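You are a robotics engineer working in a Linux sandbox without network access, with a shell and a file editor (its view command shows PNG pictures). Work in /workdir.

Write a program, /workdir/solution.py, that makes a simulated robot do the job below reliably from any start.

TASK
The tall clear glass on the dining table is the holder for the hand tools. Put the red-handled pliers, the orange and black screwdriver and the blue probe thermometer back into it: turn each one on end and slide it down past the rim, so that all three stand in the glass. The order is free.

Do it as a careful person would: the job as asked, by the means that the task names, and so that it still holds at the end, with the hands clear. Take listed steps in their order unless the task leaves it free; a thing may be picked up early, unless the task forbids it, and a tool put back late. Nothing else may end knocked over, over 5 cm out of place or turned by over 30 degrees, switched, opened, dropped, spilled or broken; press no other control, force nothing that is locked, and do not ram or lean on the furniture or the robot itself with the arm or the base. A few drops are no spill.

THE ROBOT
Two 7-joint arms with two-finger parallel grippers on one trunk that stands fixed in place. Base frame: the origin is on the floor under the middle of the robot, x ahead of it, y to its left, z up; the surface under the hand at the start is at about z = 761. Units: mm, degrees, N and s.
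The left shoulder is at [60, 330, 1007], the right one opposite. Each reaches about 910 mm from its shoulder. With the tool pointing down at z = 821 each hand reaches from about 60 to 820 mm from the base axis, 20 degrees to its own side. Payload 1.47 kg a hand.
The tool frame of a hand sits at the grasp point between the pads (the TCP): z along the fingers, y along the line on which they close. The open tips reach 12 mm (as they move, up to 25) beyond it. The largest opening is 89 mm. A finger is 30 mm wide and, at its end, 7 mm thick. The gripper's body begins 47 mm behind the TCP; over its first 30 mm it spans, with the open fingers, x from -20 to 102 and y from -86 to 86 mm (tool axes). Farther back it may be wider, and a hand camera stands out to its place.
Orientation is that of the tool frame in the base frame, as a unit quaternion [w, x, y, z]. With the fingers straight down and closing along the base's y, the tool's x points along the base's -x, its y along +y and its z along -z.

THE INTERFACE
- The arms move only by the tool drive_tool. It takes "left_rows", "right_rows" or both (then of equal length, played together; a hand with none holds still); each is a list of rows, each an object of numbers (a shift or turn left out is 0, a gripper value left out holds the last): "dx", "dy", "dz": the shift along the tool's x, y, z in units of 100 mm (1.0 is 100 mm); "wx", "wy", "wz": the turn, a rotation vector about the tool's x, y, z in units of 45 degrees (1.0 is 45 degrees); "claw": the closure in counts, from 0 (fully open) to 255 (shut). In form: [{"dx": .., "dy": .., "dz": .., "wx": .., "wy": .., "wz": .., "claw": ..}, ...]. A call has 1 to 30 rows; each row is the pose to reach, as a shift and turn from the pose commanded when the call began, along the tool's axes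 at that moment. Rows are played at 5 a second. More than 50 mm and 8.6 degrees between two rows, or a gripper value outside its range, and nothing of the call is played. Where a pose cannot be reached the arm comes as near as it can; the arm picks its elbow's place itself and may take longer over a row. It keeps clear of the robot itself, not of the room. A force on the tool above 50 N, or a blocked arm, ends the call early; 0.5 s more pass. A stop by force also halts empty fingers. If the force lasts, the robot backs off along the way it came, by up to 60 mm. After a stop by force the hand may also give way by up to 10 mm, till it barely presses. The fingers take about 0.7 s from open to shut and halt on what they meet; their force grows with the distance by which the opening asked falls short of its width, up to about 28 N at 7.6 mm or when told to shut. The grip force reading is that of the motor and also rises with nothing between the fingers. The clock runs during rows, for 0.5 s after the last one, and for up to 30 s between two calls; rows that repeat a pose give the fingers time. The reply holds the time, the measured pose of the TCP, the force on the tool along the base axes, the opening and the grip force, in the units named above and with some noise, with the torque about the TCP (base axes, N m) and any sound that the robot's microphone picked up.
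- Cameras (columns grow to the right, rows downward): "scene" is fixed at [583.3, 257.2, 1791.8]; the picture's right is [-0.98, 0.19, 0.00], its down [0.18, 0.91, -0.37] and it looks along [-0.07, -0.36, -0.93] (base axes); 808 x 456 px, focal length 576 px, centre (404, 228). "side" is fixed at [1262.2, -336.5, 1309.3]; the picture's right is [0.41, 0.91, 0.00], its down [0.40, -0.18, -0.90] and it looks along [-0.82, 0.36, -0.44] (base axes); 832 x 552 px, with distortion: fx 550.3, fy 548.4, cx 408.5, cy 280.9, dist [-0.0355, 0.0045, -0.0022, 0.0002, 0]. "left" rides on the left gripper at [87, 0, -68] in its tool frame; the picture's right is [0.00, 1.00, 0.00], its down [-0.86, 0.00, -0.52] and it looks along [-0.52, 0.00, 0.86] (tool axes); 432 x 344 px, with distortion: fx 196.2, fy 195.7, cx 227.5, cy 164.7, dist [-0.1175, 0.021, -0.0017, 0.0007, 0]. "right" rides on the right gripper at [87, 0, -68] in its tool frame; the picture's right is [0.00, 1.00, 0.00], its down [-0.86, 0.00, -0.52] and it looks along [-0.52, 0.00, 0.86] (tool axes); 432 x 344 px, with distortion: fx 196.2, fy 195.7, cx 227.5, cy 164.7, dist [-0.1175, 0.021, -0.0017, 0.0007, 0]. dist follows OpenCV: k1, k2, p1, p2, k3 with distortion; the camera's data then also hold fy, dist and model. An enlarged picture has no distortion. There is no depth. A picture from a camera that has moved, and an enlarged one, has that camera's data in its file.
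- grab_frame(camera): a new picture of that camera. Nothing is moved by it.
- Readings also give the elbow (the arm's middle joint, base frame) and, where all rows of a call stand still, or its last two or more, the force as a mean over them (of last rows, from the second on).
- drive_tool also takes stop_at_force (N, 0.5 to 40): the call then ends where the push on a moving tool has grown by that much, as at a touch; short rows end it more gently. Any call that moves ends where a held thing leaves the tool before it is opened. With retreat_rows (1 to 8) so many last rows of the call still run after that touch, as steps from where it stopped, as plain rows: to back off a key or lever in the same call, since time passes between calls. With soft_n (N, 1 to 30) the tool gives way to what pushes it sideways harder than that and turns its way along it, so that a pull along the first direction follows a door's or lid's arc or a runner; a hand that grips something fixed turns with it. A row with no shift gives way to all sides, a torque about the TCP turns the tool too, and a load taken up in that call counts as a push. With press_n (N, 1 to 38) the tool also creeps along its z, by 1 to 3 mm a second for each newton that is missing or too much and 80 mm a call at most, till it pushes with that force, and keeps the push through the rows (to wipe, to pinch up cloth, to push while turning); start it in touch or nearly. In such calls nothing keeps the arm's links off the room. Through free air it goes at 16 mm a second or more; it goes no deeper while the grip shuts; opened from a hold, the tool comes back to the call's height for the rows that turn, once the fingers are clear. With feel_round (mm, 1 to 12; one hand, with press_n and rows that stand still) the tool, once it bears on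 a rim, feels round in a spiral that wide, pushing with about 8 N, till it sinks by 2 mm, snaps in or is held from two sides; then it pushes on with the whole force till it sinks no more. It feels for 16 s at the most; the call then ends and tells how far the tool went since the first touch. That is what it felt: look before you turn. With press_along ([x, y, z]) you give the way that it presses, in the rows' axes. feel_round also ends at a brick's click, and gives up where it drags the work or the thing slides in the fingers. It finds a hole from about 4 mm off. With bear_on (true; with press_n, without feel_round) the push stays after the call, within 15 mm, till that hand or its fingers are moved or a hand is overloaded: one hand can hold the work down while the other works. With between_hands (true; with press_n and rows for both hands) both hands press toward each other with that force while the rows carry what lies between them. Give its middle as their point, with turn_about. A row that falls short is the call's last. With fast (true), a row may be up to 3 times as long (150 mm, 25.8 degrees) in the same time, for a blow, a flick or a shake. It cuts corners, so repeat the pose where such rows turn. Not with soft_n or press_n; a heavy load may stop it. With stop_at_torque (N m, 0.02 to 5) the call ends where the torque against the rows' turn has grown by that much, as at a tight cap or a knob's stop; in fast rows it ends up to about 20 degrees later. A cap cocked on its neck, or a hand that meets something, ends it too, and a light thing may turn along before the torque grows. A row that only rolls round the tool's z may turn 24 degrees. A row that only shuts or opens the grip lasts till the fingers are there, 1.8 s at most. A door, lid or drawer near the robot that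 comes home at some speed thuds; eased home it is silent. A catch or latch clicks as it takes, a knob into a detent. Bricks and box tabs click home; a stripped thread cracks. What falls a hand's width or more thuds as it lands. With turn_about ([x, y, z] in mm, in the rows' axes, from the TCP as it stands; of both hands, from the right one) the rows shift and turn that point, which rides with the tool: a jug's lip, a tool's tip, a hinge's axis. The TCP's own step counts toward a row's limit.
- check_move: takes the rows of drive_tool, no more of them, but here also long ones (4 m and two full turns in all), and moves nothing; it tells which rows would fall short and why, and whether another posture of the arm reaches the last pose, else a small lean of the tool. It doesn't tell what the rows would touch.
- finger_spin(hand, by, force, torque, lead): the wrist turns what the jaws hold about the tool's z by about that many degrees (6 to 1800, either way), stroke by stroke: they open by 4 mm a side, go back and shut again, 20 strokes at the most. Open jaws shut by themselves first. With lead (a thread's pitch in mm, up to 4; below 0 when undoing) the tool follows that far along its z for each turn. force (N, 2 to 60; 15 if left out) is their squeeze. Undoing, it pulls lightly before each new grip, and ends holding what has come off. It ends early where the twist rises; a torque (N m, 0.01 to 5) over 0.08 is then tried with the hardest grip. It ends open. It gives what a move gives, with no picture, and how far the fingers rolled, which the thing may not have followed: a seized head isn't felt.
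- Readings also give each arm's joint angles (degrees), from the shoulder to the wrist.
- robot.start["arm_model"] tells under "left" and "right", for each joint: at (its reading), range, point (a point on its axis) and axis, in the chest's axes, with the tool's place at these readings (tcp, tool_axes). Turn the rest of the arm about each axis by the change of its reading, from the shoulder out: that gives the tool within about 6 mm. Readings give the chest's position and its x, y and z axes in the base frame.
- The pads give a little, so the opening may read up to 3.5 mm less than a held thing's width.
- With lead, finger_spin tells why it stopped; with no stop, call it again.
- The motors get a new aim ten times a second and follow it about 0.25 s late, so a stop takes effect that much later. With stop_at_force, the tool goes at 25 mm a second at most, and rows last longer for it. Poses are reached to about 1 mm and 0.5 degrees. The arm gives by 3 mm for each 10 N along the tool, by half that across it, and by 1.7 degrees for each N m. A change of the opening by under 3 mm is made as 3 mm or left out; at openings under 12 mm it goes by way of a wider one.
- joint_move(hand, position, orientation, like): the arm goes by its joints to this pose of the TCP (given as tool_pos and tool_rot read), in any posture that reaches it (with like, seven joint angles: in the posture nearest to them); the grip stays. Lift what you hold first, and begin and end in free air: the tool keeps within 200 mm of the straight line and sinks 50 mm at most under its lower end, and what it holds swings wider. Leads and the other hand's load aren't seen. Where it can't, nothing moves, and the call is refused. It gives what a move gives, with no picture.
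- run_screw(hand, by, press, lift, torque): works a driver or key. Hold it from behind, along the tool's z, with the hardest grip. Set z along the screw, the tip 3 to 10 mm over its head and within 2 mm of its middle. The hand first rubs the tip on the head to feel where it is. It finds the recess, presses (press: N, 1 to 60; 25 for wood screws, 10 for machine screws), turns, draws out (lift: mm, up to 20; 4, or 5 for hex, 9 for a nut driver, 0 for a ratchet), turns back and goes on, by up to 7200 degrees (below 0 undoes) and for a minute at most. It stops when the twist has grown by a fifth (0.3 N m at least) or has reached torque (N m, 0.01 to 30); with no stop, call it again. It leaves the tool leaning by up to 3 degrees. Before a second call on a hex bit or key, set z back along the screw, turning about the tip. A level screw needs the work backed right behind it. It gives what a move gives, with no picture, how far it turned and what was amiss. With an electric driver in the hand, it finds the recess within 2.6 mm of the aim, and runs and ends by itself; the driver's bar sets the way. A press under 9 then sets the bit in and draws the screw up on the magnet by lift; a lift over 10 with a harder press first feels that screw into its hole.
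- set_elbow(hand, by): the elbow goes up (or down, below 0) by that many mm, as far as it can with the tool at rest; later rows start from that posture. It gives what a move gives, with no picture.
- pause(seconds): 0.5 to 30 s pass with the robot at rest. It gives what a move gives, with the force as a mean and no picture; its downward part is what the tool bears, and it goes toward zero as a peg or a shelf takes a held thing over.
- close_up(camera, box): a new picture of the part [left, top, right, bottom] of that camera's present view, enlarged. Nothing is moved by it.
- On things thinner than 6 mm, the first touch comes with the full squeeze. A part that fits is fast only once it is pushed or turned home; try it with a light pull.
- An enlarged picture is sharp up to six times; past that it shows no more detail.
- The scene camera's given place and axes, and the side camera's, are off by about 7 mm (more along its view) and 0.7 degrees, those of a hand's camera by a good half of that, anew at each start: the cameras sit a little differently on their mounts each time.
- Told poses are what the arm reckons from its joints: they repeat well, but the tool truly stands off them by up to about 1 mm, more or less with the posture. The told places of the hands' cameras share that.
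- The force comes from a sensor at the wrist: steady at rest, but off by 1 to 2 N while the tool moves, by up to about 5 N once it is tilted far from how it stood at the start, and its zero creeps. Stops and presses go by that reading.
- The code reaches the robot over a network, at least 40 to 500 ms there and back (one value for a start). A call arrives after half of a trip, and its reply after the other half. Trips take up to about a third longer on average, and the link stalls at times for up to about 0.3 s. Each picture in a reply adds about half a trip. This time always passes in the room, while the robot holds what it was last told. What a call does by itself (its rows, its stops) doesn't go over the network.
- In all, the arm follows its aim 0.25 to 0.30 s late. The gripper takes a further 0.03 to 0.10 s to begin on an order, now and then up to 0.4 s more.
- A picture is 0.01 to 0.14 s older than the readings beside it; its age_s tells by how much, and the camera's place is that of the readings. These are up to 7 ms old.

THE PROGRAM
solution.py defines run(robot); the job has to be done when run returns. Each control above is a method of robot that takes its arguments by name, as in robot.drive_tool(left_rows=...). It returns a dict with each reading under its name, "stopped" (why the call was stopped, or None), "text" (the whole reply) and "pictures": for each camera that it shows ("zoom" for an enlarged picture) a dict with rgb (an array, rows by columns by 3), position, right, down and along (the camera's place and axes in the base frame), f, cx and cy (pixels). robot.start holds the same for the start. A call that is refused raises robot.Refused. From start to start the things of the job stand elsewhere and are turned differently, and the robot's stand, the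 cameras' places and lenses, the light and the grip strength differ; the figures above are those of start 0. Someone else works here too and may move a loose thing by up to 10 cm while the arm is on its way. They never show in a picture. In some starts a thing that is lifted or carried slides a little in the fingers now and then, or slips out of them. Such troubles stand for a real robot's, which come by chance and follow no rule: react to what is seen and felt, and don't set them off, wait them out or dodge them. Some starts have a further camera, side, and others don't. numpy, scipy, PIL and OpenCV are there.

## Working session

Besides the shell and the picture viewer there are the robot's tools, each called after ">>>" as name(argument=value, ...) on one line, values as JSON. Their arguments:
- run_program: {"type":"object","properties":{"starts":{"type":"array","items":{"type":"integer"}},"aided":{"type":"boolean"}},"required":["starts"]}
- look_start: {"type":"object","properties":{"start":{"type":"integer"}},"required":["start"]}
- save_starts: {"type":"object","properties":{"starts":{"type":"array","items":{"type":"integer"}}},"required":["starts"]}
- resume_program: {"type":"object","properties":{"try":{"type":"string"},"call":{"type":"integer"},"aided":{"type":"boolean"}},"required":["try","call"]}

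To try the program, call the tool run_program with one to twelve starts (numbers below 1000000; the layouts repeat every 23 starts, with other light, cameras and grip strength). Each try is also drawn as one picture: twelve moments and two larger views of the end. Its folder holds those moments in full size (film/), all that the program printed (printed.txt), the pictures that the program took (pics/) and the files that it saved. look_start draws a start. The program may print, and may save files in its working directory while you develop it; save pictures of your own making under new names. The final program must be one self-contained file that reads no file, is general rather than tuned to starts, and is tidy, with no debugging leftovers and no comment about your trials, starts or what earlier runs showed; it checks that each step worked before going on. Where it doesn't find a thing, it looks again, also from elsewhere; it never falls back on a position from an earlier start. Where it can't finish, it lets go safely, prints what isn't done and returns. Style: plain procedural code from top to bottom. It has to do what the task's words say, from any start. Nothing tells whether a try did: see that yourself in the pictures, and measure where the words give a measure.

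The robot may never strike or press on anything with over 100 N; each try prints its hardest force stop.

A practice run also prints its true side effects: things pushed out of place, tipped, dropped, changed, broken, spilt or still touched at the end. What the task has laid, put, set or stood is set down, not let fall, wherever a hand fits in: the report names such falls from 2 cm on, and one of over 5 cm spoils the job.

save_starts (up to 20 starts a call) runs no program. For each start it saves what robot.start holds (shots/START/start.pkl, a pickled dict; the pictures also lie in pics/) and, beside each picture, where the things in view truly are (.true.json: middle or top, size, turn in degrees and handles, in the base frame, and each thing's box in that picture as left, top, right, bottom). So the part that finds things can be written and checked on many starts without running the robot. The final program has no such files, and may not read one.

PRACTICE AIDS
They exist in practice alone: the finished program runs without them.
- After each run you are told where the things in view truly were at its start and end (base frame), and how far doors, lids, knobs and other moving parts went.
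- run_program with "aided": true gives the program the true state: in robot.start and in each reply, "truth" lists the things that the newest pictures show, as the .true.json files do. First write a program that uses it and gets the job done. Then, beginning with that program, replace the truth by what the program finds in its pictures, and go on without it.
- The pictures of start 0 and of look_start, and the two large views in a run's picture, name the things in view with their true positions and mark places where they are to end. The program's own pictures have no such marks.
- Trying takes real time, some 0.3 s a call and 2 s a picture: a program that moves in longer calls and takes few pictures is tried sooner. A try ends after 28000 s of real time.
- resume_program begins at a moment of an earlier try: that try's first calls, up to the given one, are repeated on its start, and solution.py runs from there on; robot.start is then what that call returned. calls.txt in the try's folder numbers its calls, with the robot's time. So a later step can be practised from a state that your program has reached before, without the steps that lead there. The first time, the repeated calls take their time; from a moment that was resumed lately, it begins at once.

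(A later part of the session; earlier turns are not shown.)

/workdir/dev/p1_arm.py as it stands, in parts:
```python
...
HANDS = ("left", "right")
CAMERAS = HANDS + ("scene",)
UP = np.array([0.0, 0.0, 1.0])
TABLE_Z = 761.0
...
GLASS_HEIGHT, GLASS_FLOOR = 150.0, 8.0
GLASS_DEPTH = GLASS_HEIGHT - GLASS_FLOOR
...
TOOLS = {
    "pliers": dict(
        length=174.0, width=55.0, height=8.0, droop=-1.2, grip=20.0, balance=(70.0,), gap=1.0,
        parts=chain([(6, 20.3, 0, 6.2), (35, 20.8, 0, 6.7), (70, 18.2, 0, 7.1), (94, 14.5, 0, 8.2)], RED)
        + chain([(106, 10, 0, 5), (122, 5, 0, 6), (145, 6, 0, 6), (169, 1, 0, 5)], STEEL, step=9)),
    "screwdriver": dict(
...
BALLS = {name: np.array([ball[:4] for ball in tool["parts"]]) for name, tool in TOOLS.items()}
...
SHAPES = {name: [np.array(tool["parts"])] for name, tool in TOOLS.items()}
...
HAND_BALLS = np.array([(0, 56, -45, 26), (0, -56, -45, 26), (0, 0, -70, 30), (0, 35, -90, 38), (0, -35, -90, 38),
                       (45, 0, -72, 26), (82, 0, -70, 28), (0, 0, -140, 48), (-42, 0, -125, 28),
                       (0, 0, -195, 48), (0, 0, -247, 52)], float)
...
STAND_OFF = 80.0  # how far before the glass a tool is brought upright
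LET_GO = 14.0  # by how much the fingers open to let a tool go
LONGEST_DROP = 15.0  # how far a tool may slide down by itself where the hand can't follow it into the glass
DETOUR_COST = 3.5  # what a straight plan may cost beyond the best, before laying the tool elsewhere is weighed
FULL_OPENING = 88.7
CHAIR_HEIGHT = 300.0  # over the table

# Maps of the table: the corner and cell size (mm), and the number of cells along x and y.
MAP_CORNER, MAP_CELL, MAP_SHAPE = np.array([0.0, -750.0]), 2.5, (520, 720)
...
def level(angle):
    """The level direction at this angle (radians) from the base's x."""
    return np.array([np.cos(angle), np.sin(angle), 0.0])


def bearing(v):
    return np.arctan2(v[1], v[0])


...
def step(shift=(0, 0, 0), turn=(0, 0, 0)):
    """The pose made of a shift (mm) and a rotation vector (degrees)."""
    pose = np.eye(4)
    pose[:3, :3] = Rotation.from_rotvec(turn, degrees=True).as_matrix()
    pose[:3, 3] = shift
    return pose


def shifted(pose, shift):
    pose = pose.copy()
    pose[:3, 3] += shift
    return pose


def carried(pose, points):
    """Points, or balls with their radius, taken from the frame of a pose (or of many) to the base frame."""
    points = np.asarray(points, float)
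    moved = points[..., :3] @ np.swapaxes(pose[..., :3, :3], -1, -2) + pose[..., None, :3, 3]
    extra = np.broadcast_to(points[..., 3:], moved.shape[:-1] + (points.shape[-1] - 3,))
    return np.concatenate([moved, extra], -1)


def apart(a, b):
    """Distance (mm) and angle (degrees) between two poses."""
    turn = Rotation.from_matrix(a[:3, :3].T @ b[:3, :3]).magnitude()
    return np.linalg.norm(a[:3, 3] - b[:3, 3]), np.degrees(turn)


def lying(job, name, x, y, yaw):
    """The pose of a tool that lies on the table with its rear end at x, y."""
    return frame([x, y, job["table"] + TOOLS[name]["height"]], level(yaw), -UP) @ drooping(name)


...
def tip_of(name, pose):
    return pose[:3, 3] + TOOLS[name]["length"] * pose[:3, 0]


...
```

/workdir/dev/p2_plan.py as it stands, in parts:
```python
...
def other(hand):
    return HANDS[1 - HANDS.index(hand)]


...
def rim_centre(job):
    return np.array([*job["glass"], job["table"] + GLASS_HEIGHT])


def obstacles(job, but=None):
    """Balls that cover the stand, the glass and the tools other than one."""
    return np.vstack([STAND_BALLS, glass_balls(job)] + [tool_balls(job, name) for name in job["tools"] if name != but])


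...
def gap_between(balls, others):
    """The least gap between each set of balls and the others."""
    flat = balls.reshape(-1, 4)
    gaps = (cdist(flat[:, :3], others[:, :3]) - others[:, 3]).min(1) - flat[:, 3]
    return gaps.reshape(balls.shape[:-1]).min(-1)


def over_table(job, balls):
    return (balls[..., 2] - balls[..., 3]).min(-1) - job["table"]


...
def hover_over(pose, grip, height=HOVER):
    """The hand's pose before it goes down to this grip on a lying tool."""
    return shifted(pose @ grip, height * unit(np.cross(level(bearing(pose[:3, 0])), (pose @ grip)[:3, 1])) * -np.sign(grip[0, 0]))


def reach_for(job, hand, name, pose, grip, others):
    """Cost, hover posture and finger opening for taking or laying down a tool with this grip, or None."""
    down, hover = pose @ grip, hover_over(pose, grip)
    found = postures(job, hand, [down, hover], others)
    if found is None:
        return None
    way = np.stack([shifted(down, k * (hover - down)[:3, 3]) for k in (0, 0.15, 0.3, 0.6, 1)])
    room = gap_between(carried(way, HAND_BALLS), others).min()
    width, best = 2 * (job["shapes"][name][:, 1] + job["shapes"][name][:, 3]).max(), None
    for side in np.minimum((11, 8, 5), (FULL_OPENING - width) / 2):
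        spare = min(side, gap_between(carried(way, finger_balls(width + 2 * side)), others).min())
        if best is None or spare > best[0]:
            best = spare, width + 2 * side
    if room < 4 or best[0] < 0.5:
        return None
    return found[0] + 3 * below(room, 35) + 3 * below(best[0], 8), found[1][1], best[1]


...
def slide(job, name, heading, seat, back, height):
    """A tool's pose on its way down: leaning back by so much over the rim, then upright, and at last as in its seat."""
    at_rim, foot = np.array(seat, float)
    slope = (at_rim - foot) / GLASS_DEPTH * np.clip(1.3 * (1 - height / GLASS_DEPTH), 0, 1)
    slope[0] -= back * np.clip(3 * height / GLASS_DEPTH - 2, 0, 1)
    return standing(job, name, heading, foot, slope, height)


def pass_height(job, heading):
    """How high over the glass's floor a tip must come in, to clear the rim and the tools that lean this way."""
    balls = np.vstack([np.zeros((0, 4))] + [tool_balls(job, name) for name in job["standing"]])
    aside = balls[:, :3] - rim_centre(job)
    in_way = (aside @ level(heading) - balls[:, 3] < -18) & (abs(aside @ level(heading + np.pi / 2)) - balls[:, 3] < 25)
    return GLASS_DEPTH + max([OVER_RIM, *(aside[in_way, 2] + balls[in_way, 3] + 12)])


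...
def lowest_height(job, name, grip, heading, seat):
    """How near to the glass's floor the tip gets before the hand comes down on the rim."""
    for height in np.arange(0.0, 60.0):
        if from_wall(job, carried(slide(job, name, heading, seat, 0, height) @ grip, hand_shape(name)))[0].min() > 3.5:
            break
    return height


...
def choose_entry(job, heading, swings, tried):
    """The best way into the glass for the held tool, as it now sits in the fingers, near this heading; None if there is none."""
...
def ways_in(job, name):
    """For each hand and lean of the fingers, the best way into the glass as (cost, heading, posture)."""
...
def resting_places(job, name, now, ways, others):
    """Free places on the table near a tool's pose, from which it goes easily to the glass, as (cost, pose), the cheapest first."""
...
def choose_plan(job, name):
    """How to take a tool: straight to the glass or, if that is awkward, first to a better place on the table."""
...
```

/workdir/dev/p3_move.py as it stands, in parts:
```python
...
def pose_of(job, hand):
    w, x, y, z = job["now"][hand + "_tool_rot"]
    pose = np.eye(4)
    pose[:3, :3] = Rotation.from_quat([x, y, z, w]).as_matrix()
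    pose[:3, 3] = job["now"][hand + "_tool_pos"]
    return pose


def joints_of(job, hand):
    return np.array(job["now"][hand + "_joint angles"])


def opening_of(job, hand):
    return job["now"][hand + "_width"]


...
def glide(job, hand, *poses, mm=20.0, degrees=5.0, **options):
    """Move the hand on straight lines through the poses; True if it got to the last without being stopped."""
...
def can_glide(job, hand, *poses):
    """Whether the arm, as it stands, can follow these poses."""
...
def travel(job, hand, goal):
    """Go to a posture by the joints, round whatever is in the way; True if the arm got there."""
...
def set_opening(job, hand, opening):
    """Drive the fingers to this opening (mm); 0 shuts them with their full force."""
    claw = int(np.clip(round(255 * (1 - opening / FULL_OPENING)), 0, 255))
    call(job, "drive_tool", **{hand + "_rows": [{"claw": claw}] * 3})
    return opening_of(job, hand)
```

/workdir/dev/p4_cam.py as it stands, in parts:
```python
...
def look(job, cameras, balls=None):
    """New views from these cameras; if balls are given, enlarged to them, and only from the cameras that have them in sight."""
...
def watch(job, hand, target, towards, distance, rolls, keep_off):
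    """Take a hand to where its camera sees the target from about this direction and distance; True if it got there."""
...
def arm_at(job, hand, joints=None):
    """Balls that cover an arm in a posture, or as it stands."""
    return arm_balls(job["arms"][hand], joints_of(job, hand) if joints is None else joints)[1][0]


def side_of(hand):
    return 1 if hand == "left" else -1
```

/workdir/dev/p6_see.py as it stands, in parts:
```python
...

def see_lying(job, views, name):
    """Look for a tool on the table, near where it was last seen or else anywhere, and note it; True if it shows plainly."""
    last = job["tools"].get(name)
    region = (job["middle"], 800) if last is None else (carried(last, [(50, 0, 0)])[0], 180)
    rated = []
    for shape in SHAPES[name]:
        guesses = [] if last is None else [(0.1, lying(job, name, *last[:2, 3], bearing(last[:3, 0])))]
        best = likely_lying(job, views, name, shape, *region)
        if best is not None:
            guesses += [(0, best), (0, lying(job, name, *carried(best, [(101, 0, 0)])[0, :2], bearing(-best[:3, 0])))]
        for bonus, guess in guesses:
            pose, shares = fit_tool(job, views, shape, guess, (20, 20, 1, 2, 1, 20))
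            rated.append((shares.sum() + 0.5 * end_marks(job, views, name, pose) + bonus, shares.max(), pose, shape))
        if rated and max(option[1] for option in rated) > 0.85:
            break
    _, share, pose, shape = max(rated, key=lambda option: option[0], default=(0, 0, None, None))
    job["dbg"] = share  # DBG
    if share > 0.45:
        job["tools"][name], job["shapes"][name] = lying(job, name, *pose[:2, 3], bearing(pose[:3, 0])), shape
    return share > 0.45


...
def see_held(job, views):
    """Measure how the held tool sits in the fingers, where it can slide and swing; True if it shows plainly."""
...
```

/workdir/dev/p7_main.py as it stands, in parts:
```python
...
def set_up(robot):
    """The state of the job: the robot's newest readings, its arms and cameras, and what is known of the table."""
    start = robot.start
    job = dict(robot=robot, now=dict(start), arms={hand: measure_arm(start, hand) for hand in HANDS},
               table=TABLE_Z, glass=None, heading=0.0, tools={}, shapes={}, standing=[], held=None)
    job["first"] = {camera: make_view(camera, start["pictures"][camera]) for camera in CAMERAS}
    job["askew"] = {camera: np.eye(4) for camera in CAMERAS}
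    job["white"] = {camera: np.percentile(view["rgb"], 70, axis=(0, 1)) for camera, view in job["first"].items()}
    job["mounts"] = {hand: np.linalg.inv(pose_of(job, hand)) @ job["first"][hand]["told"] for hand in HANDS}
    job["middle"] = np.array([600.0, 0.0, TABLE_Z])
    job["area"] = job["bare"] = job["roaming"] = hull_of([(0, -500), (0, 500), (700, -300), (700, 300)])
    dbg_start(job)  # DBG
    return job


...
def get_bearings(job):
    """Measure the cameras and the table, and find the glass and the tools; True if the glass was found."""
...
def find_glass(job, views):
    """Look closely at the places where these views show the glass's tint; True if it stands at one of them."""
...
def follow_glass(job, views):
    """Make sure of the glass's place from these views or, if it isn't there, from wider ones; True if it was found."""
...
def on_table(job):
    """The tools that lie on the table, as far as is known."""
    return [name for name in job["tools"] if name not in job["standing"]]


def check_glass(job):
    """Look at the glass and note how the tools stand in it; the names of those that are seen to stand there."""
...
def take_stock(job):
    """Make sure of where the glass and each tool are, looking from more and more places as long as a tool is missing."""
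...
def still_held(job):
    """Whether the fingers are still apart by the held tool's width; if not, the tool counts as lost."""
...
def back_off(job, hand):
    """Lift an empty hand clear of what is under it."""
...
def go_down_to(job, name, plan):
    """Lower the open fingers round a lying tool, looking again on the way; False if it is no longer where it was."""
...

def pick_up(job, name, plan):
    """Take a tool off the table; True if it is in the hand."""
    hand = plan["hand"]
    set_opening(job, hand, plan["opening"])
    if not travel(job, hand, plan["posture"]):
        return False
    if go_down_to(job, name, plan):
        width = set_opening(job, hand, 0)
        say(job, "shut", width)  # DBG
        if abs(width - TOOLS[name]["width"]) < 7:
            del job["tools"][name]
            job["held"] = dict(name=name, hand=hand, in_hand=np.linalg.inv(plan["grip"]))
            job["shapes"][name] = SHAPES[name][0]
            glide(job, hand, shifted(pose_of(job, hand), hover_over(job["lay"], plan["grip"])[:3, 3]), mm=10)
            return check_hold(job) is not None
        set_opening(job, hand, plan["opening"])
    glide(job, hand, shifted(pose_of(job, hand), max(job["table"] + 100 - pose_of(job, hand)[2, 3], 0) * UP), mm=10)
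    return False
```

View /workdir/start0/pics/000_side.png

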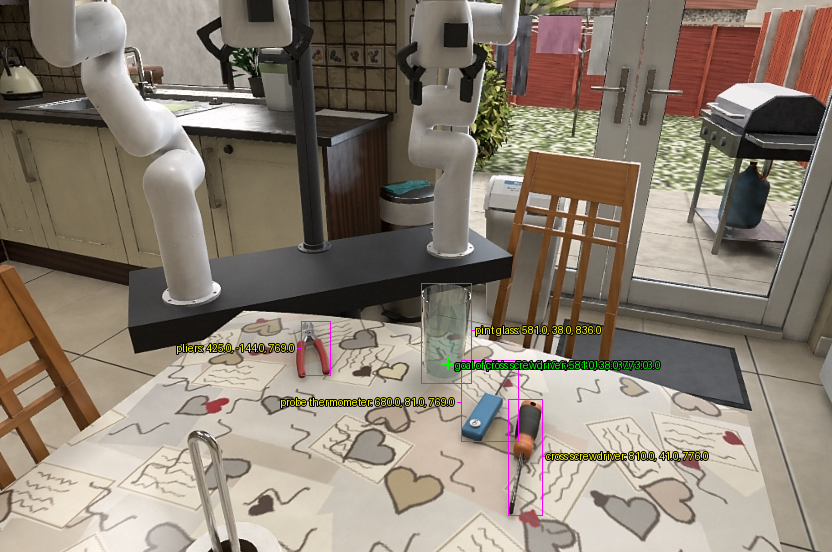

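```bash
cd /workdir; ls runs; ls runs/008_start0; head -c 3000 runs/008_start0/printed.txt; echo; sed -n 1,20p runs/008_start0/calls.txt | cut -c1-200; tail -3 runs/008_start0/calls.txt | cut -c1-200; cat shots/0/pics/*scene*.true.json | head -c 2500
```

```text
003_start0
004_start1
005_start9
006_start1
006_start9
007_start1
007_start9
008_start0
008_start11
008_start14
008_start15
008_start16
008_start2
008_start22
008_start7
cal.pkl
cal0.pkl
calls.txt
film
film.png
log.pkl
pics
printed.txt
solution.py
survey left True [ 445.3  153.  1157.3]
survey right True [ 436.2 -171.7 1157.4]
survey left True [ 597.5  220.8 1102.8]
survey right True [ 586.8 -246.  1104.6]
pliers right (2, -1) 0.9 True
observer True [ 379.2  199.5 1250.7]
shut 0.0 22.7 [-0.5, -0.3, 2.8]
expect centre [ 512.4    0.7 1019.3]
staged pin [581  38 836] y141 t0 z761
down True True tip [582.3  38.6 777.8] [0.1, 0.8, 0.5]
down pin [581  38 836] y141 t0 z761
released pin [581  38 836] y141 t0 z761
screwdriver left (20, 1) 0.8 True
observer True [ 517.4 -250.5 1228.6]
shut 33.7 28.1 [0.1, -0.3, -0.2]
joint_move was refused: it found no way there; nothing moved
   glided; joints off by [-5.3 -1.8 10.7 -0.5 -8.2  3.4  2.4]
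expect centre [ 500.9   -5.6 1034.6]
staged pin [581  38 836] y141 t0 z761 | cro [ 501   -3 1034] y130 t90 z931
   STOPPED drive_tool stopped in row 13 (left hand): the force on the tool changed by as much as was asked; the commanded pose now lies on the row's line, as far along as the tool got
down True False tip [571.9  33.3 771.8] [0.0, -0.3, 0.0]
down pin [581  38 836] y141 t0 z761 | cro [582  41 872] y-165 t84 z769
released pin [581  38 836] y141 t0 z761 | cro [591  43 872] y-166 t78 z769
thermometer left (55.0, -1, 0) 7.5 False
observer True [ 517.9 -250.7 1229. ]
shut 32.0 27.7 [0.2, -0.2, -0.7]
rested pro [541 -76 769] y30 t0 z761 | pin [581  38 836] y141 t0 z761 | pli [ 381 -212  769] y-166 t1 z759 | cro [591  43 872] y-166 t78 z769
thermometer left (20, 1) 0.6 True
observer True [ 517.9 -250.7 1229. ]
shut 32.0 27.5 [0.2, -0.2, -0.2]
expect centre [ 493.1    0.3 1040.4]
staged pro [ 493    0 1037] y-119 t90 z930 | pin [581  38 836] y141 t0 z761 | cro [591  43 872] y-166 t78 z769
   STOPPED drive_tool stopped in row 11 (left hand): the force on the tool changed by as much as was asked; the commanded pose now lies on the row's line, as far along as the tool got
down True False tip [563.2  38.3 773.4] [0.2, -0.3, 0.2]
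down pro [564  31 877] y104 t91 z769 | pin [581  38 836] y141 t0 z761 | cro [591  43 872] y-166 t78 z769
released pro [580  28 873] y148 t84 z765 | pin [581  38 836] y141 t0 z761 | cro [591  43 872] y-165 t78 z769

1 1.8 s joint_move
2 3.2 s joint_move
3 4.7 s joint_move
4 4.9 s grab_frame
5 6.6 s joint_move
6 8.1 s joint_move
7 9.6 s joint_move
8 9.8 s grab_frame
9 11.8 s joint_move
10 12.1 s grab_frame
11 14.2 s joint_move
12 14.4 s grab_frame
13 14.7 s grab_frame
14 15.0 s close_up
15 15.4 s close_up
16 15.7 s close_up
17 16.0 s close_up
18 16.4 s close_up
19 16.6 s close_up
20 16.9 s close_up
151 190.8 s close_up
152 191.1 s close_up
153 191.4 s close_up
{"time_s": 0.0, "things": [{"name": "probe thermometer", "centre": [680.0, 81.0, 769.0], "size": [215.0, 32.0, 16.0], "yaw": 128.0, "tilt": 0, "foot_top_z": [761.0, 777.0], "box": [282, 318, 378, 408]}, {"name": "pint glass", "centre": [581.0, 38.0, 836.0], "size": [80.0, 76.0, 150.0], "yaw": 141.0, "tilt": 0, "foot_top_z": [761.0, 911.0], "box": [354, 286, 406, 349]}, {"name": "pliers", "centre": [425.0, -144.0, 769.0], "size": [173.0, 40.0, 16.0], "yaw": 169.0, "tilt": 1, "foot_top_z": [759.0, 778.0], "handles": [[463.0, -159.0, 768.0]], "box": [403, 211, 493, 232]}, {"name": "cross screwdriver", "centre": [810.0, 41.0, 776.0], "size": [204.0, 34.0, 31.0], "yaw": -42.0, "tilt": 0, "foot_top_z": [761.0, 792.0], "handles": [[768.0, 79.0, 776.0]], "box": [208, 324, 304, 392]}]}
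```

```bash
cd /workdir; cp -r dev dev_bak2; python3 - <<'EOF'
import re
s=open('dev/p7_main.py').read()
head=s[:s.index("def pick_up(job, name, plan):")]
head=head.replace('''    job["middle"] = np.array([600.0, 0.0, TABLE_Z])
''','''    job["home"] = {hand: joints_of(job, hand) for hand in HANDS}
    job["middle"] = np.array([600.0, 0.0, TABLE_Z])
''')
tail='''def check_hold(job):
    """Look how the held tool sits in the fingers; True if it is there and shows plainly."""
    if not still_held(job):
        return False
    held = job["held"]
    balls = carried(pose_of(job, held["hand"]) @ held["in_hand"], BALLS[held["name"]]) + (0, 0, 0, 30)
    views = look(job, [held["hand"]]) + look(job, [other(held["hand"]), "scene"], balls)
    before = held["in_hand"]  # DBG
    plain = bool(views) and see_held(job, views)
    dbg_held(job, before, plain)  # DBG
    return still_held(job) and plain


def pick_up(job, name, plan):
    """Take a tool off the table; True if it is in the hand."""
    hand = plan["hand"]
    set_opening(job, hand, plan["opening"])
    if not travel(job, hand, plan["posture"]):
        return False
    if go_down_to(job, name, plan):
        width = set_opening(job, hand, 0)
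        say(job, "shut", width)  # DBG
        if abs(width - TOOLS[name]["width"]) < 7:
            pose = job["tools"].pop(name)
            job["held"] = dict(name=name, hand=hand, in_hand=np.linalg.inv(plan["grip"]))
            job["shapes"][name] = SHAPES[name][0]
            glide(job, hand, hover_over(pose, plan["grip"]), mm=10)
            check_hold(job)
            return job["held"] is not None
        set_opening(job, hand, plan["opening"])
    back_off(job, hand)
    return False


def way_down(job, planned):
    """Where to lay the held tool, as it now sits in the fingers: (place, hover posture, finger opening), or None."""
    name, hand, grip = job["held"]["name"], job["held"]["hand"], np.linalg.inv(job["held"]["in_hand"])
    others, tip = obstacles(job), (TOOLS[name]["length"], 0, 0)
    if planned is not None and gap_between(carried(planned, BALLS[name]), others) > 25:
        found = reach_for(job, hand, name, planned, grip, others)
        if found:
            return planned, *found[1:]
    places = resting_places(job, name, pose_of(job, hand) @ job["held"]["in_hand"], ways_in(job, name), others)
    for slant in (0, 20, 45):
        rated = []
        for cost, place in places[:60]:
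            place = place @ step(tip, (0, -slant, 0)) @ step(np.negative(tip))
            found = reach_for(job, hand, name, place, grip, others)
            if found:
                rated.append((cost + found[0], place, *found[1:]))
        if rated:
            return min(rated, key=lambda option: option[0])[1:]
    return None


def lay_down(job, planned=None):
    """Lay the held tool on the table, at the planned place if that is still free; True if it was set down."""
    name, hand = job["held"]["name"], job["held"]["hand"]
    for _ in range(5):
        way = way_down(job, planned)
        arrived = way is not None and travel(job, hand, way[1])
        check_hold(job)
        if job["held"] is None:
            return False
        if not arrived:
            planned = None
            continue
        views = look(job, CAMERAS)
        for lying_tool in on_table(job):
            see_lying(job, views, lying_tool)
        follow_glass(job, look(job, CAMERAS, [(*(rim_centre(job) - 50 * UP), 110)]))
        planned, grip = way[0], np.linalg.inv(job["held"]["in_hand"])
        found = reach_for(job, hand, name, planned, grip, obstacles(job))
        if not found or gap_between(carried(planned, BALLS[name]), obstacles(job)) < 25:
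            continue
        if glide(job, hand, hover_over(planned, grip)) and glide(job, hand, hover_over(planned, grip, 14), mm=5, stop_at_force=3.0):
            glide(job, hand, hover_over(planned, grip, -4), mm=1.5, stop_at_force=3.0)
        if not still_held(job):
            return False
        say(job, "laid", name, "gap", round(over_table(job, carried(pose_of(job, hand) @ job["held"]["in_hand"], BALLS[name])), 1))  # DBG
        if apart(pose_of(job, hand), planned @ grip)[0] < 14:
            set_opening(job, hand, found[2])
            job["held"], job["tools"][name] = None, lying(job, name, *planned[:2, 3], bearing(planned[:3, 0]))
            glide(job, hand, hover_over(planned, grip), mm=10)
            return True
        back_off(job, hand)
    return False


# ---------------------------------------------------------------- standing a tool in the glass

def hand_at(job, entry, height):
    """The hand's pose that has the held tool on its way in, with the tip so high over the glass's floor."""
    held = job["held"]
    return slide(job, held["name"], entry["heading"], entry["seat"], entry["back"], height) @ np.linalg.inv(held["in_hand"])


def tip_height(job):
    held = job["held"]
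    return tip_of(held["name"], pose_of(job, held["hand"]) @ held["in_hand"])[2] - job["table"] - GLASS_FLOOR


def bring_over_rim(job, heading, tried):
    """Turn the held tool on end before the glass, look at both, and carry it over the rim; the way in, or None."""
    hand = job["held"]["hand"]
    for _ in range(4):
        entry = choose_entry(job, heading, range(-40, 41, 10), tried)
        if entry is None:
            say(job, "no entry")  # DBG
            return None
        arrived = travel(job, hand, entry["posture"])
        if not check_hold(job) and job["held"] is None:
            return None
        check_glass(job)
        entry = choose_entry(job, entry["heading"], (0,), tried)
        if not arrived or entry is None:
            continue
        say(job, "entry", round(np.degrees(entry["heading"] - job["heading"])), entry["seat"].ravel().round(), "back", entry["back"], "lowest", entry["lowest"], "crowding", round(entry["crowding"], 2))  # DBG
        above = hand_at(job, entry, pass_height(job, entry["heading"]))
        before = shifted(above, -STAND_OFF * level(entry["heading"]))
        shift, turn = apart(pose_of(job, hand), before)
        if shift < 60 and turn < 20 and can_glide(job, hand, before, above, hand_at(job, entry, 90), hand_at(job, entry, 0)):
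            if glide(job, hand, before, above, mm=12):
                return entry
            if not still_held(job):
                return None
        else:
            heading += np.radians(5)
    return None


def lower_into_glass(job, entry):
    """Slide the held tool down past the rim, looking again on the way; True if it has come down to the glass's floor."""
    name, hand, place = job["held"]["name"], job["held"]["hand"], job["glass"]
    for heights in ((pass_height(job, entry["heading"]), GLASS_DEPTH, 118), (95, 62), (33,)):
        before = job["held"]["in_hand"]
        if not check_hold(job) and job["held"] is None:
            return False
        if heights[0] > 90:
            found = follow_glass(job, look(job, CAMERAS, [(*(rim_centre(job) - 50 * UP), 110)]))
            say(job, "glass", found, job["dbg"], dbg_glass(job))  # DBG
            if np.linalg.norm(job["glass"] - place) > 12 or (heights[0] > GLASS_DEPTH and not found):
                return False
        if apart(before, job["held"]["in_hand"])[1] > 15:
            return False
        if not glide(job, hand, *[hand_at(job, entry, height) for height in heights], mm=5, stop_at_force=4.0):
            say(job, "stuck at", still_held(job) and round(tip_height(job)))  # DBG
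            return False
    lowest = lowest_height(job, name, np.linalg.inv(job["held"]["in_hand"]), entry["heading"], entry["seat"])
    if lowest > LONGEST_DROP + 3:
        return False
    if glide(job, hand, hand_at(job, entry, lowest + 10), mm=4, stop_at_force=4.0):
        glide(job, hand, hand_at(job, entry, lowest or -5), mm=1.2, stop_at_force=2.5)
    say(job, "down at", still_held(job) and round(tip_height(job), 1), "lowest", lowest)  # DBG
    return still_held(job) and tip_height(job) < lowest + 8


def draw_out(job, hand, heading):
    """Lift the hand until what it holds is over the rim, and take it back from the glass."""
    rise = pass_height(job, heading) - tip_height(job)
    up = shifted(pose_of(job, hand), max(rise, 0) * UP)
    return glide(job, hand, up, mm=5) and glide(job, hand, shifted(up, -STAND_OFF * level(heading)), mm=12)


def withdraw(job, hand, heading):
    """Open the fingers at the glass and draw them back, feeling whether they catch on anything."""
    width = opening_of(job, hand)
    for opening in (min(width + LET_GO, FULL_OPENING), FULL_OPENING):
        set_opening(job, hand, opening)
        if glide(job, hand, pose_of(job, hand) @ step((0, 0, -60)), mm=5, stop_at_force=4.0):
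            break
    away = shifted(pose_of(job, hand), 60 * UP - 40 * level(heading))
    return glide(job, hand, away, mm=12) if can_glide(job, hand, away) else back_off(job, hand)


def put_in(job, heading):
    """Stand the held tool in the glass; True if it was let go there."""
    name, hand, tried = job["held"]["name"], job["held"]["hand"], []
    for _ in range(5):
        entry = bring_over_rim(job, heading, tried)
        if entry is None:
            return False
        if lower_into_glass(job, entry):
            job["tools"][name] = slide(job, name, entry["heading"], entry["seat"], 0, 0)
            job["heading"] = job["heading"] if job["standing"] else entry["heading"]
            job["standing"].append(name)
            job["held"] = None
            withdraw(job, hand, entry["heading"])
            return True
        if not still_held(job):
            return False
        if tip_height(job) < GLASS_DEPTH + 15:
            tried.append(entry["seat"])
        draw_out(job, hand, entry["heading"])
        if not still_held(job):
            return False
    return False


# ---------------------------------------------------------------- the job

def watch_glass(job, hand, keep_off):
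    """Take a free hand out of the other's way, to where its camera sees the glass from the side."""
    target = rim_centre(job) + 40 * UP - 40 * level(job["heading"])
    towards = job["heading"] + np.pi - side_of(hand) * np.radians(65)
    return watch(job, hand, target, towards, 480, ALL_ROLLS, keep_off) or travel(job, hand, job["home"][hand])


def move_tool(job, name):
    """Take a tool up and stand it in the glass, or lay it where it is better to take; True if that went as planned."""
    plan = choose_plan(job, name)
    if plan is None:
        print(f"No way was found to take the {name}.")
        return False
    hand = plan["hand"]
    say(job, "PLAN", name, hand, plan["lean"], round(plan["cost"], 1), "direct" if plan["rest"] is None else "via table")  # DBG
    watch_glass(job, other(hand), np.vstack([arm_at(job, hand, joints) for joints in (None, plan["posture"], plan["next"])]))
    if not pick_up(job, name, plan):
        return False
    if plan["rest"] is not None:
        return lay_down(job, plan["rest"])
    done = put_in(job, plan["heading"])
    if job["held"]:
        lay_down(job)
    return done


def run(robot):
    job = set_up(robot)
    if not get_bearings(job):
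        print("The glass was not found, so no tool is put into it.")
        return
    tries = dict.fromkeys(TOOLS, 0)
    while job["held"] is None:
        waiting = [name for name in TOOLS if name in on_table(job) and tries[name] < MOST_TRIES]
        if not waiting:
            break
        tries[waiting[0]] += 1
        move_tool(job, waiting[0])
        if job["held"] is None:
            take_stock(job)
    for hand in HANDS:
        travel(job, hand, job["home"][hand])
    for name in TOOLS:
        print(f"The {name}: in the glass." if name in job["standing"] else f"Not done: the {name} is not seen to stand in the glass.")
'''
open('dev/p7_main.py','w').write(head+tail)

s=open('dev/p1_arm.py').read()
s=s.replace('''FULL_OPENING = 88.7
''','''MOST_TRIES = 8  # how often a tool is taken up at the most
FULL_OPENING = 88.7
''')
s=s.replace('''# Maps of the table:''','''# Places from which the hands look at the table: how far round from the robot's side (degrees), how far off, and the camera's rolls.
ALL_ROLLS = range(-150, 181, 30)
STATIONS = ((25, 600, (-30, 0, 30)), (70, 520, (-120, -90, -60, 60, 90, 120)), (-10, 480, ALL_ROLLS), (45, 700, ALL_ROLLS))

# Maps of the table:''')
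open('dev/p1_arm.py','w').write(s)

s=open('dev/p2_plan.py').read()
s=s.replace('''    if room < 4 or best[0] < 0.5:''','''    if room < 4 or best[0] < 0.5 or over_table(job, carried(down, HAND_BALLS)) < 4:''')
open('dev/p2_plan.py','w').write(s)
EOF
cat > dev/p8_dbg.py <<'EOF'


import pickle, time, traceback
NAMES = {'pliers': 'pliers', 'cross screwdriver': 'screwdriver', 'probe thermometer': 'thermometer'}
DBG = dict(log=[], job=None, trace=None, truth={})
_print = print

def print(*a):
    say(DBG["job"], "PRINT", *a)
    if not str(a[0]).startswith("   "): _print(*a)

def say(job, *a):
    if DBG["trace"] is None: DBG["trace"] = open("trace.txt", "w")
    _print(f"{job['now']['time_s']:6.1f} [{len(DBG['log'])}]" if job else "", *a, file=DBG["trace"], flush=True)

def dbg_start(job):
    np.set_printoptions(precision=1, suppress=True, linewidth=200)
    DBG["job"] = job

def dbg_log(job, view):
    for t in job["now"].get("truth", []):
        if "size" in t: DBG["truth"][NAMES.get(t["name"], t["name"])] = t
    import copy, sys
    state = {k: copy.deepcopy(job.get(k)) for k in ("table", "glass", "heading", "tools", "standing", "held", "askew", "white", "middle")}
    state["shapes"] = dict(job["shapes"])
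    f = sys._getframe(2)
    label = f.f_code.co_name + "<" + f.f_back.f_code.co_name
    DBG["log"].append(dict(label=label, state=state, now={k: v for k, v in job["now"].items() if k not in ("pictures", "text", "arm_model")},
                           view=dict(view, rgb=cv2.imencode(".png", view["rgb"])[1])))

def dbg_off(job, name, pose):
    t = DBG["truth"].get(name)
    if t is None: return ""
    c = carried(pose, [(TOOLS[name]["length"] / 2, 0, 0)])[0]
    return f"off {np.round(c - t['centre'])} yaw {(np.degrees(bearing(pose[:3, 0])) - t['yaw'] + 180) % 360 - 180:.0f} tilt {np.degrees(np.arcsin(-pose[2, 0])):.0f}/{t['tilt']}"

def dbg_glass(job):
    t = DBG["truth"].get("pint glass")
    return job["glass"] if t is None or job["glass"] is None else f"off {job['glass'] - t['centre'][:2]}"

def dbg_lying(job, name, seen, height):
    pose = job["tools"].get(name)
    say(job, "lying", name, height, name in seen, pose is not None and (pose[:2, 3].round(1), round(np.degrees(bearing(pose[:3, 0])), 1), dbg_off(job, name, pose)))

def dbg_held(job, before, plain):
    held = job["held"]
    d = np.linalg.inv(before) @ held["in_hand"]
    tip = carried(d, [(TOOLS[held["name"]]["length"], 0, 0)])[0] - (TOOLS[held["name"]]["length"], 0, 0)
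    say(job, "held", held["name"], plain, job.get("dbg"), "w", opening_of(job, held["hand"]), "tip moved", tip, "turn", Rotation.from_matrix(d[:3, :3]).as_rotvec(degrees=True),
        dbg_off(job, held["name"], pose_of(job, held["hand"]) @ held["in_hand"]))

_run = run

def run(robot):
    t0 = time.time()
    try:
        _run(robot)
    except Exception:
        print(traceback.format_exc())
    finally:
        job = DBG["job"]
        _print(f"robot time {job['now']['time_s']:.0f} s, real {time.time() - t0:.0f} s, {len(DBG['log'])} pictures")
        pickle.dump(dict(start=dict(robot.start), log=DBG["log"], maps={k: np.float16(job[k]) for k in ("area", "bare", "roaming")}), open("log.pkl", "wb"))
EOF
cat > dev/build.sh <<'EOF'
#!/bin/bash
cd /workdir/dev
if [ "$1" = final ]; then
  cat p1_arm.py p2_plan.py p3_move.py p4_cam.py p5_table.py p6_see.py p7_main.py | grep -v '# DBG$' > ../solution.py
else
  cat p1_arm.py p2_plan.py p3_move.py p4_cam.py p5_table.py p6_see.py p7_main.py p8_dbg.py > ../solution.py
fi
python3 -m py_compile ../solution.py && wc -l ../solution.py
EOF
chmod +x dev/build.sh
python3 - <<'EOF'
s=open('/workdir/dev/p7_main.py').read()
s=s.replace('''                see_lying(job, views, name)
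            if find_glass(job, views) and len(job["tools"]) == len(TOOLS):
                break
''','''                see_lying(job, views, name)
                dbg_lying(job, name, job["tools"], job["dbg"])  # DBG
            if find_glass(job, views) and len(job["tools"]) == len(TOOLS):
                break
    say(job, "glass", dbg_glass(job), job["dbg"], "table", round(job["table"], 1), "middle", job["middle"])  # DBG
''')
open('/workdir/dev/p7_main.py','w').write(s)
EOF
dev/build.sh; python3 -m pyflakes solution.py 2>/dev/null | head
```

```text
1685 ../solution.py
```

>>> run_program(starts=[0], aided=true)

```text
start 0: the program ran to its end; ended at 352 s after 284 calls; force stops 0; side effects: none; picture: runs/009_start0/film.png
truly, at the start (base frame, mm): probe thermometer middle [680.0, 81.0, 769.0], turned 128.0 degrees; pint glass middle [581.0, 38.0, 836.0], turned 141.0 degrees; pliers middle [425.0, -144.0, 769.0], turned 169.0 degrees; cross screwdriver middle [810.0, 41.0, 776.0], turned -42.0 degrees
truly, at the end (base frame, mm): probe thermometer middle [565.0, 43.0, 877.0], turned 63.0 degrees; pint glass middle [581.0, 38.0, 836.0], turned 141.0 degrees; pliers middle [582.0, 49.0, 856.0], turned -53.0 degrees; cross screwdriver middle [583.0, 37.0, 869.0], turned 163.0 degrees; probe thermometer button middle [552.0, 41.0, 968.0], slid to -0.0 (shut 0.0, open 3.0)
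truly, parts that move: probe thermometer button slides from 0 (shut) to 3 (open) mm: -0 at the start, -0 to -0 on the way, -0 at the end
The thermometer slipped out of the fingers.
joint_move was refused: it found no way there; nothing moved
The pliers: in the glass.
The screwdriver: in the glass.
The thermometer: in the glass.
robot time 352 s, real 692 s, 146 pictures
```

```bash
cd /workdir; cat runs/009_start0/trace.txt | cut -c1-220
```

```text
  23.9 [5] lying pliers 1.0000000000000002 True (array([ 505.4, -165.7]), np.float64(169.4), 'off [-5. -6.  2.] yaw 0 tilt -1/1')
  23.9 [5] lying screwdriver 0.9689737982313397 True (array([732.5, 110.3]), np.float64(-42.1), 'off [-2.  1. -4.] yaw -0 tilt 3/0')
  23.9 [5] lying thermometer 0.9624314399326548 True (array([745.6,  -3.4]), np.float64(128.3), 'off [-1. -0.  1.] yaw 0 tilt -0/0')
  23.9 [8] glass off [-0.9 -0.1] [73 72 80] table 761.8 middle [ 575.1 -192.   761.8]
  23.9 [8] PLAN pliers right (2, -1) 0.6 direct
  37.9 [9] lying pliers 42 True (array([ 507.7, -165.6]), np.float64(169.7), 'off [-3. -6.  2.] yaw 1 tilt -1/1')
  41.5 [10] lying pliers 22 True (array([ 470.6, -172.6]), np.float64(-170.8), 'off [ 2. -6.  2.] yaw 0 tilt -1/1')
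  45.2 [16] PLAN pliers right (2, -1) 0.6 direct
  51.6 [17] lying pliers 42 True (array([ 469.6, -172.6]), np.float64(-171.0), 'off [ 1. -6.  2.] yaw -0 tilt -1/1')
  55.3 [18] lying pliers 22 True (array([ 470.1, -172.5]), np.float64(-171.0), 'off [ 1. -6.  2.] yaw 0 tilt -1/1')
  57.8 [19] lying pliers 0 True (array([ 470. , -172.7]), np.float64(-170.9), 'off [ 1. -6.  2.] yaw 0 tilt -1/1')
  62.0 [20] lying pliers None True (array([ 470.8, -172.5]), np.float64(-171.1), 'off [ 2. -6.  2.] yaw -0 tilt -1/1')
  63.9 [20] shut 55.1
  66.5 [23] held pliers True [79 61 38] w 55.1 tip moved [ 1.5 -0.4  1.1] turn [ 1.3 -0.  -0.7] off [ 1. -6.  1.] yaw -0 tilt -1/1
  75.2 [26] held pliers True [97 70 74] w 55.1 tip moved [-1.   1.2 -0.6] turn [-2.2  0.3  0.6] off [-4. -5.  1.] yaw 11 tilt 89/90
  75.2 [29] NOT STANDING pliers [24 -8  3] [ 0 44  0]
  75.2 [29] entry -10 [11. -1.  3. -0.] back 0.0 lowest 7.0 crowding 0.08
  80.5 [32] held pliers True [97 74 79] w 55.1 tip moved [ 0.6  0.2 -0.8] turn [-0.3 -0.1  0.1] off [-5. -5.  0.] yaw 176 tilt 90/90
  80.5 [35] glass True [62 15 44] off [-1.3  0.6]
  85.4 [38] held pliers True [98 72 78] w 55.1 tip moved [-0.5 -0.   1.1] turn [-0.1 -0.2  0.1] off [-6. -4.  0.] yaw -29 tilt 89/89
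  85.4 [41] glass True [62  9 45] off [0.7 0. ]
  90.6 [44] held pliers True [96 69 74] w 55.1 tip moved [-0.4 -0.2 -0. ] turn [ 0.2 -0.1 -0. ] off [-5. -5.  1.] yaw -6 tilt 88/88
  97.4 [44] down at 8.8 lowest 8.0
 104.9 [50] stands pliers [ 4 -2  0] [63 70 92]
 104.9 [50] PLAN screwdriver left (10, -1) 0.9 direct
 124.0 [51] lying screwdriver 42 True (array([734.4, 108.2]), np.float64(-41.9), 'off [ 0. -1. -4.] yaw 0 tilt 3/0')
 127.9 [52] lying screwdriver 22 True (array([734.3, 108.6]), np.float64(-42.1), 'off [-0. -1. -4.] yaw -0 tilt 3/0')
 130.4 [53] lying screwdriver 0 True (array([734.3, 108.8]), np.float64(-42.1), 'off [-0. -0. -4.] yaw -0 tilt 3/0')
 134.6 [54] lying screwdriver None True (array([734.1, 108.8]), np.float64(-42.5), 'off [-1. -1. -4.] yaw -0 tilt 3/0')
 136.5 [54] shut 33.7
 138.9 [57] held screwdriver True [65 69  0] w 33.7 tip moved [-0.9 -0.8  4.2] turn [-2.  -1.7 -0.3] off [-1.  1. -6.] yaw 0 tilt 5/0
 148.4 [60] held screwdriver True [56 94 39] w 33.7 tip moved [ 0.6 -2.6 -3. ] turn [-1.7  1.2 -0.8] off [ 2. -4.  1.] yaw 32 tilt 88/85
 148.4 [63] stands pliers [ 4 -2  0] [12 72 91]
 148.4 [63] NOT STANDING screwdriver [34 -4  3] [12  0  1]
 148.4 [63] entry -10 [ 11.   9. -16. -10.] back 0.0 lowest 0.0 crowding 1.55
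 154.0 [66] held screwdriver True [61 86 46] w 33.7 tip moved [-0.4  4.2 -1.6] turn [-1.5  0.1  1.4] off [ 3. -2.  0.] yaw -82 tilt 89/86
 154.0 [69] glass True [50 67 49] off [-1.3  0.6]
 160.0 [72] held screwdriver True [75 94 74] w 33.7 tip moved [-0.5 -1.4  1. ] turn [-1.1 -0.3 -0.4] off [ 2. -3.  0.] yaw 28 tilt 87/84
 160.0 [75] glass True [40 67 61] off [0.  0.4]
 165.5 [78] held screwdriver True [74 89 50] w 33.7 tip moved [ 0.6  0.9 -1.3] turn [1.6 0.3 0.3] off [ 1. -2. -0.] yaw 10 tilt 80/79
 173.5 [78] PRINT    STOPPED drive_tool stopped in row 11 (left hand): the force on the tool changed by as much as was asked; the commanded pose now lies on the row's line, as far along as the tool got
 173.5 [78] down at 1.3 lowest 0.0
 180.9 [84] stands pliers [ 4 -3  0] [83 72 91]
 180.9 [84] stands screwdriver [-27   6   2] [73 57 85]
 180.9 [84] PLAN thermometer left (55.0, -1, 0) 4.8 via table
 194.6 [85] lying thermometer 42 True (array([744.8,  -2. ]), np.float64(128.2), 'off [-2.  1.  1.] yaw 0 tilt -0/0')
 198.4 [86] lying thermometer 22 True (array([745. ,  -1.9]), np.float64(128.4), 'off [-2.  1.  1.] yaw 0 tilt -0/0')
 201.0 [87] lying thermometer 0 True (array([745.2,  -2. ]), np.float64(128.3), 'off [-1.  1.  1.] yaw 0 tilt -0/0')
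 205.1 [88] lying thermometer None True (array([745.5,  -2.3]), np.float64(128.3), 'off [-1.  1.  1.] yaw 0 tilt -0/0')
 207.2 [88] shut 32.0
 208.8 [88] PRINT    STOPPED drive_tool stopped in row 5 (left hand): the held thing left the tool; the commanded pose is now the measured one
 208.8 [88] PRINT The thermometer slipped out of the fingers.
 210.5 [88] PRINT    CHECK left hand would fall short: row 3 (row 3: the arm is stretched; short by 31.0 mm and 0.0 degrees; no clear posture reaches the last pose from here; it does with the tool turned by [-2.0, -15.0,
 213.0 [94] stands pliers [ 3 -2  2] [ 6 89 91]
 213.0 [94] stands screwdriver [-25   4   2] [ 3 90 40]
 213.0 [94] NOT STANDING thermometer [13  6  0] [ 0 14  0]
 213.0 [94] PLAN thermometer left (55.0, -1, 0) 4.9 via table
 227.9 [95] lying thermometer 42 True (array([742. ,  -4.2]), np.float64(124.8), 'off [-1.  1.  1.] yaw -0 tilt -0/0')
 231.6 [96] lying thermometer 22 True (array([742.5,  -3.9]), np.float64(125.1), 'off [-1.  1.  1.] yaw 0 tilt -0/0')
 234.2 [97] lying thermometer 0 True (array([742.3,  -3.8]), np.float64(125.1), 'off [-1.  1.  1.] yaw 0 tilt -0/0')
 238.4 [98] lying thermometer None True (array([742.5,  -3.9]), np.float64(125.0), 'off [-1.  1.  1.] yaw -0 tilt -0/0')
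 240.5 [98] shut 32.0
 243.0 [101] held thermometer True [85 46  0] w 32.0 tip moved [-0.3  0.7  4.6] turn [ 0.2 -0.8  0.2] off [-0.  1. -2.] yaw -0 tilt 1/0
 249.0 [104] held thermometer True [87 39 20] w 32.0 tip moved [ 1.  -0.3 -2.2] turn [-0.8  1.6 -0. ] off [-1.  1. -1.] yaw 0 tilt -2/2
 259.8 [110] PRINT    STOPPED drive_tool stopped in row 13 (left hand): the force on the tool changed by as much as was asked; the commanded pose now lies on the row's line, as far along as the tool got
 259.8 [110] laid thermometer gap 0.1
 263.9 [115] stands pliers [ 2 -5  2] [48 85]
 263.9 [115] stands screwdriver [-26   2   2] [65 83]
 263.9 [115] PLAN thermometer right (20, 1) 0.4 direct
 285.7 [116] lying thermometer 42 True (array([ 580.7, -201.7]), np.float64(120.1), 'off [-0.  1.  1.] yaw 0 tilt -0/0')
 289.4 [117] lying thermometer 22 True (array([ 580.8, -201.8]), np.float64(120.2), 'off [-0.  1.  1.] yaw 0 tilt -0/0')
 291.9 [118] lying thermometer 0 True (array([ 581. , -202.1]), np.float64(120.1), 'off [0. 1. 1.] yaw 0 tilt -0/0')
 296.1 [119] lying thermometer None True (array([ 581. , -201.8]), np.float64(120.2), 'off [-0.  1.  1.] yaw 0 tilt -0/0')
 298.2 [119] shut 32.0
 300.5 [122] held thermometer True [72 69 64] w 32.0 tip moved [-0.2  0.3  1.5] turn [-1.6  0.3  0.1] off [-0.  1. -1.] yaw 0 tilt -0/0
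 309.2 [125] held thermometer True [79 71 61] w 32.0 tip moved [-0.3  0.7 -0.8] turn [-0.9 -0.   0. ] off [0. 1. 0.] yaw 46 tilt 90/90
 309.2 [127] stands pliers [ 4 -3 -1] [72 91]
 309.2 [127] stands screwdriver [-28   5   1] [53 82]
 309.2 [127] NOT STANDING thermometer [ 3 17  0] [5 0]
 309.2 [127] entry 0 [-20.  -2. -17.   7.] back 0.0 lowest 0.0 crowding 0.72
 314.5 [130] held thermometer True [80 74 44] w 32.0 tip moved [ 0.1  0.3 -1. ] turn [-1.5  0.   0.1] off [-1.  2. -1.] yaw -44 tilt 90/90
 314.5 [132] glass True [54 62] off [0.1 2.4]
 319.8 [135] held thermometer True [84 69 41] w 32.0 tip moved [-0.4 -1.1 -0.2] turn [-1.  -0.  -0.4] off [-0.  2. -1.] yaw -3 tilt 89/91
 319.8 [137] glass True [50 45] off [-0.5  2.1]
 324.7 [140] held thermometer True [78 68 46] w 32.0 tip moved [0.2 0.2 0.2] turn [-0.3 -0.1  0. ] off [-1.  1. -1.] yaw -0 tilt 87/91
 332.7 [140] PRINT    STOPPED drive_tool stopped in row 11 (right hand): the force on the tool changed by as much as was asked; the commanded pose now lies on the row's line, as far along as the tool got
 332.7 [140] down at 0.1 lowest 0.0
 339.8 [146] stands pliers [  4 -10   1] [42 16 41]
 339.8 [146] stands screwdriver [-28   5   1] [52 27 78]
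 339.8 [146] stands thermometer [-12  17   1] [73 91 79]
 346.1 [146] PRINT joint_move was refused: it found no way there; nothing moved
 346.1 [146] PRINT    CHECK left hand would fall short: row 8 (row 8: the arm would meet the other arm; short by 5.0 mm and 2.0 degrees; no clear posture reaches the last pose from here; it does with the tool turned by [
 351.9 [146] PRINT The pliers: in the glass.
 351.9 [146] PRINT The screwdriver: in the glass.
 351.9 [146] PRINT The thermometer: in the glass.
```

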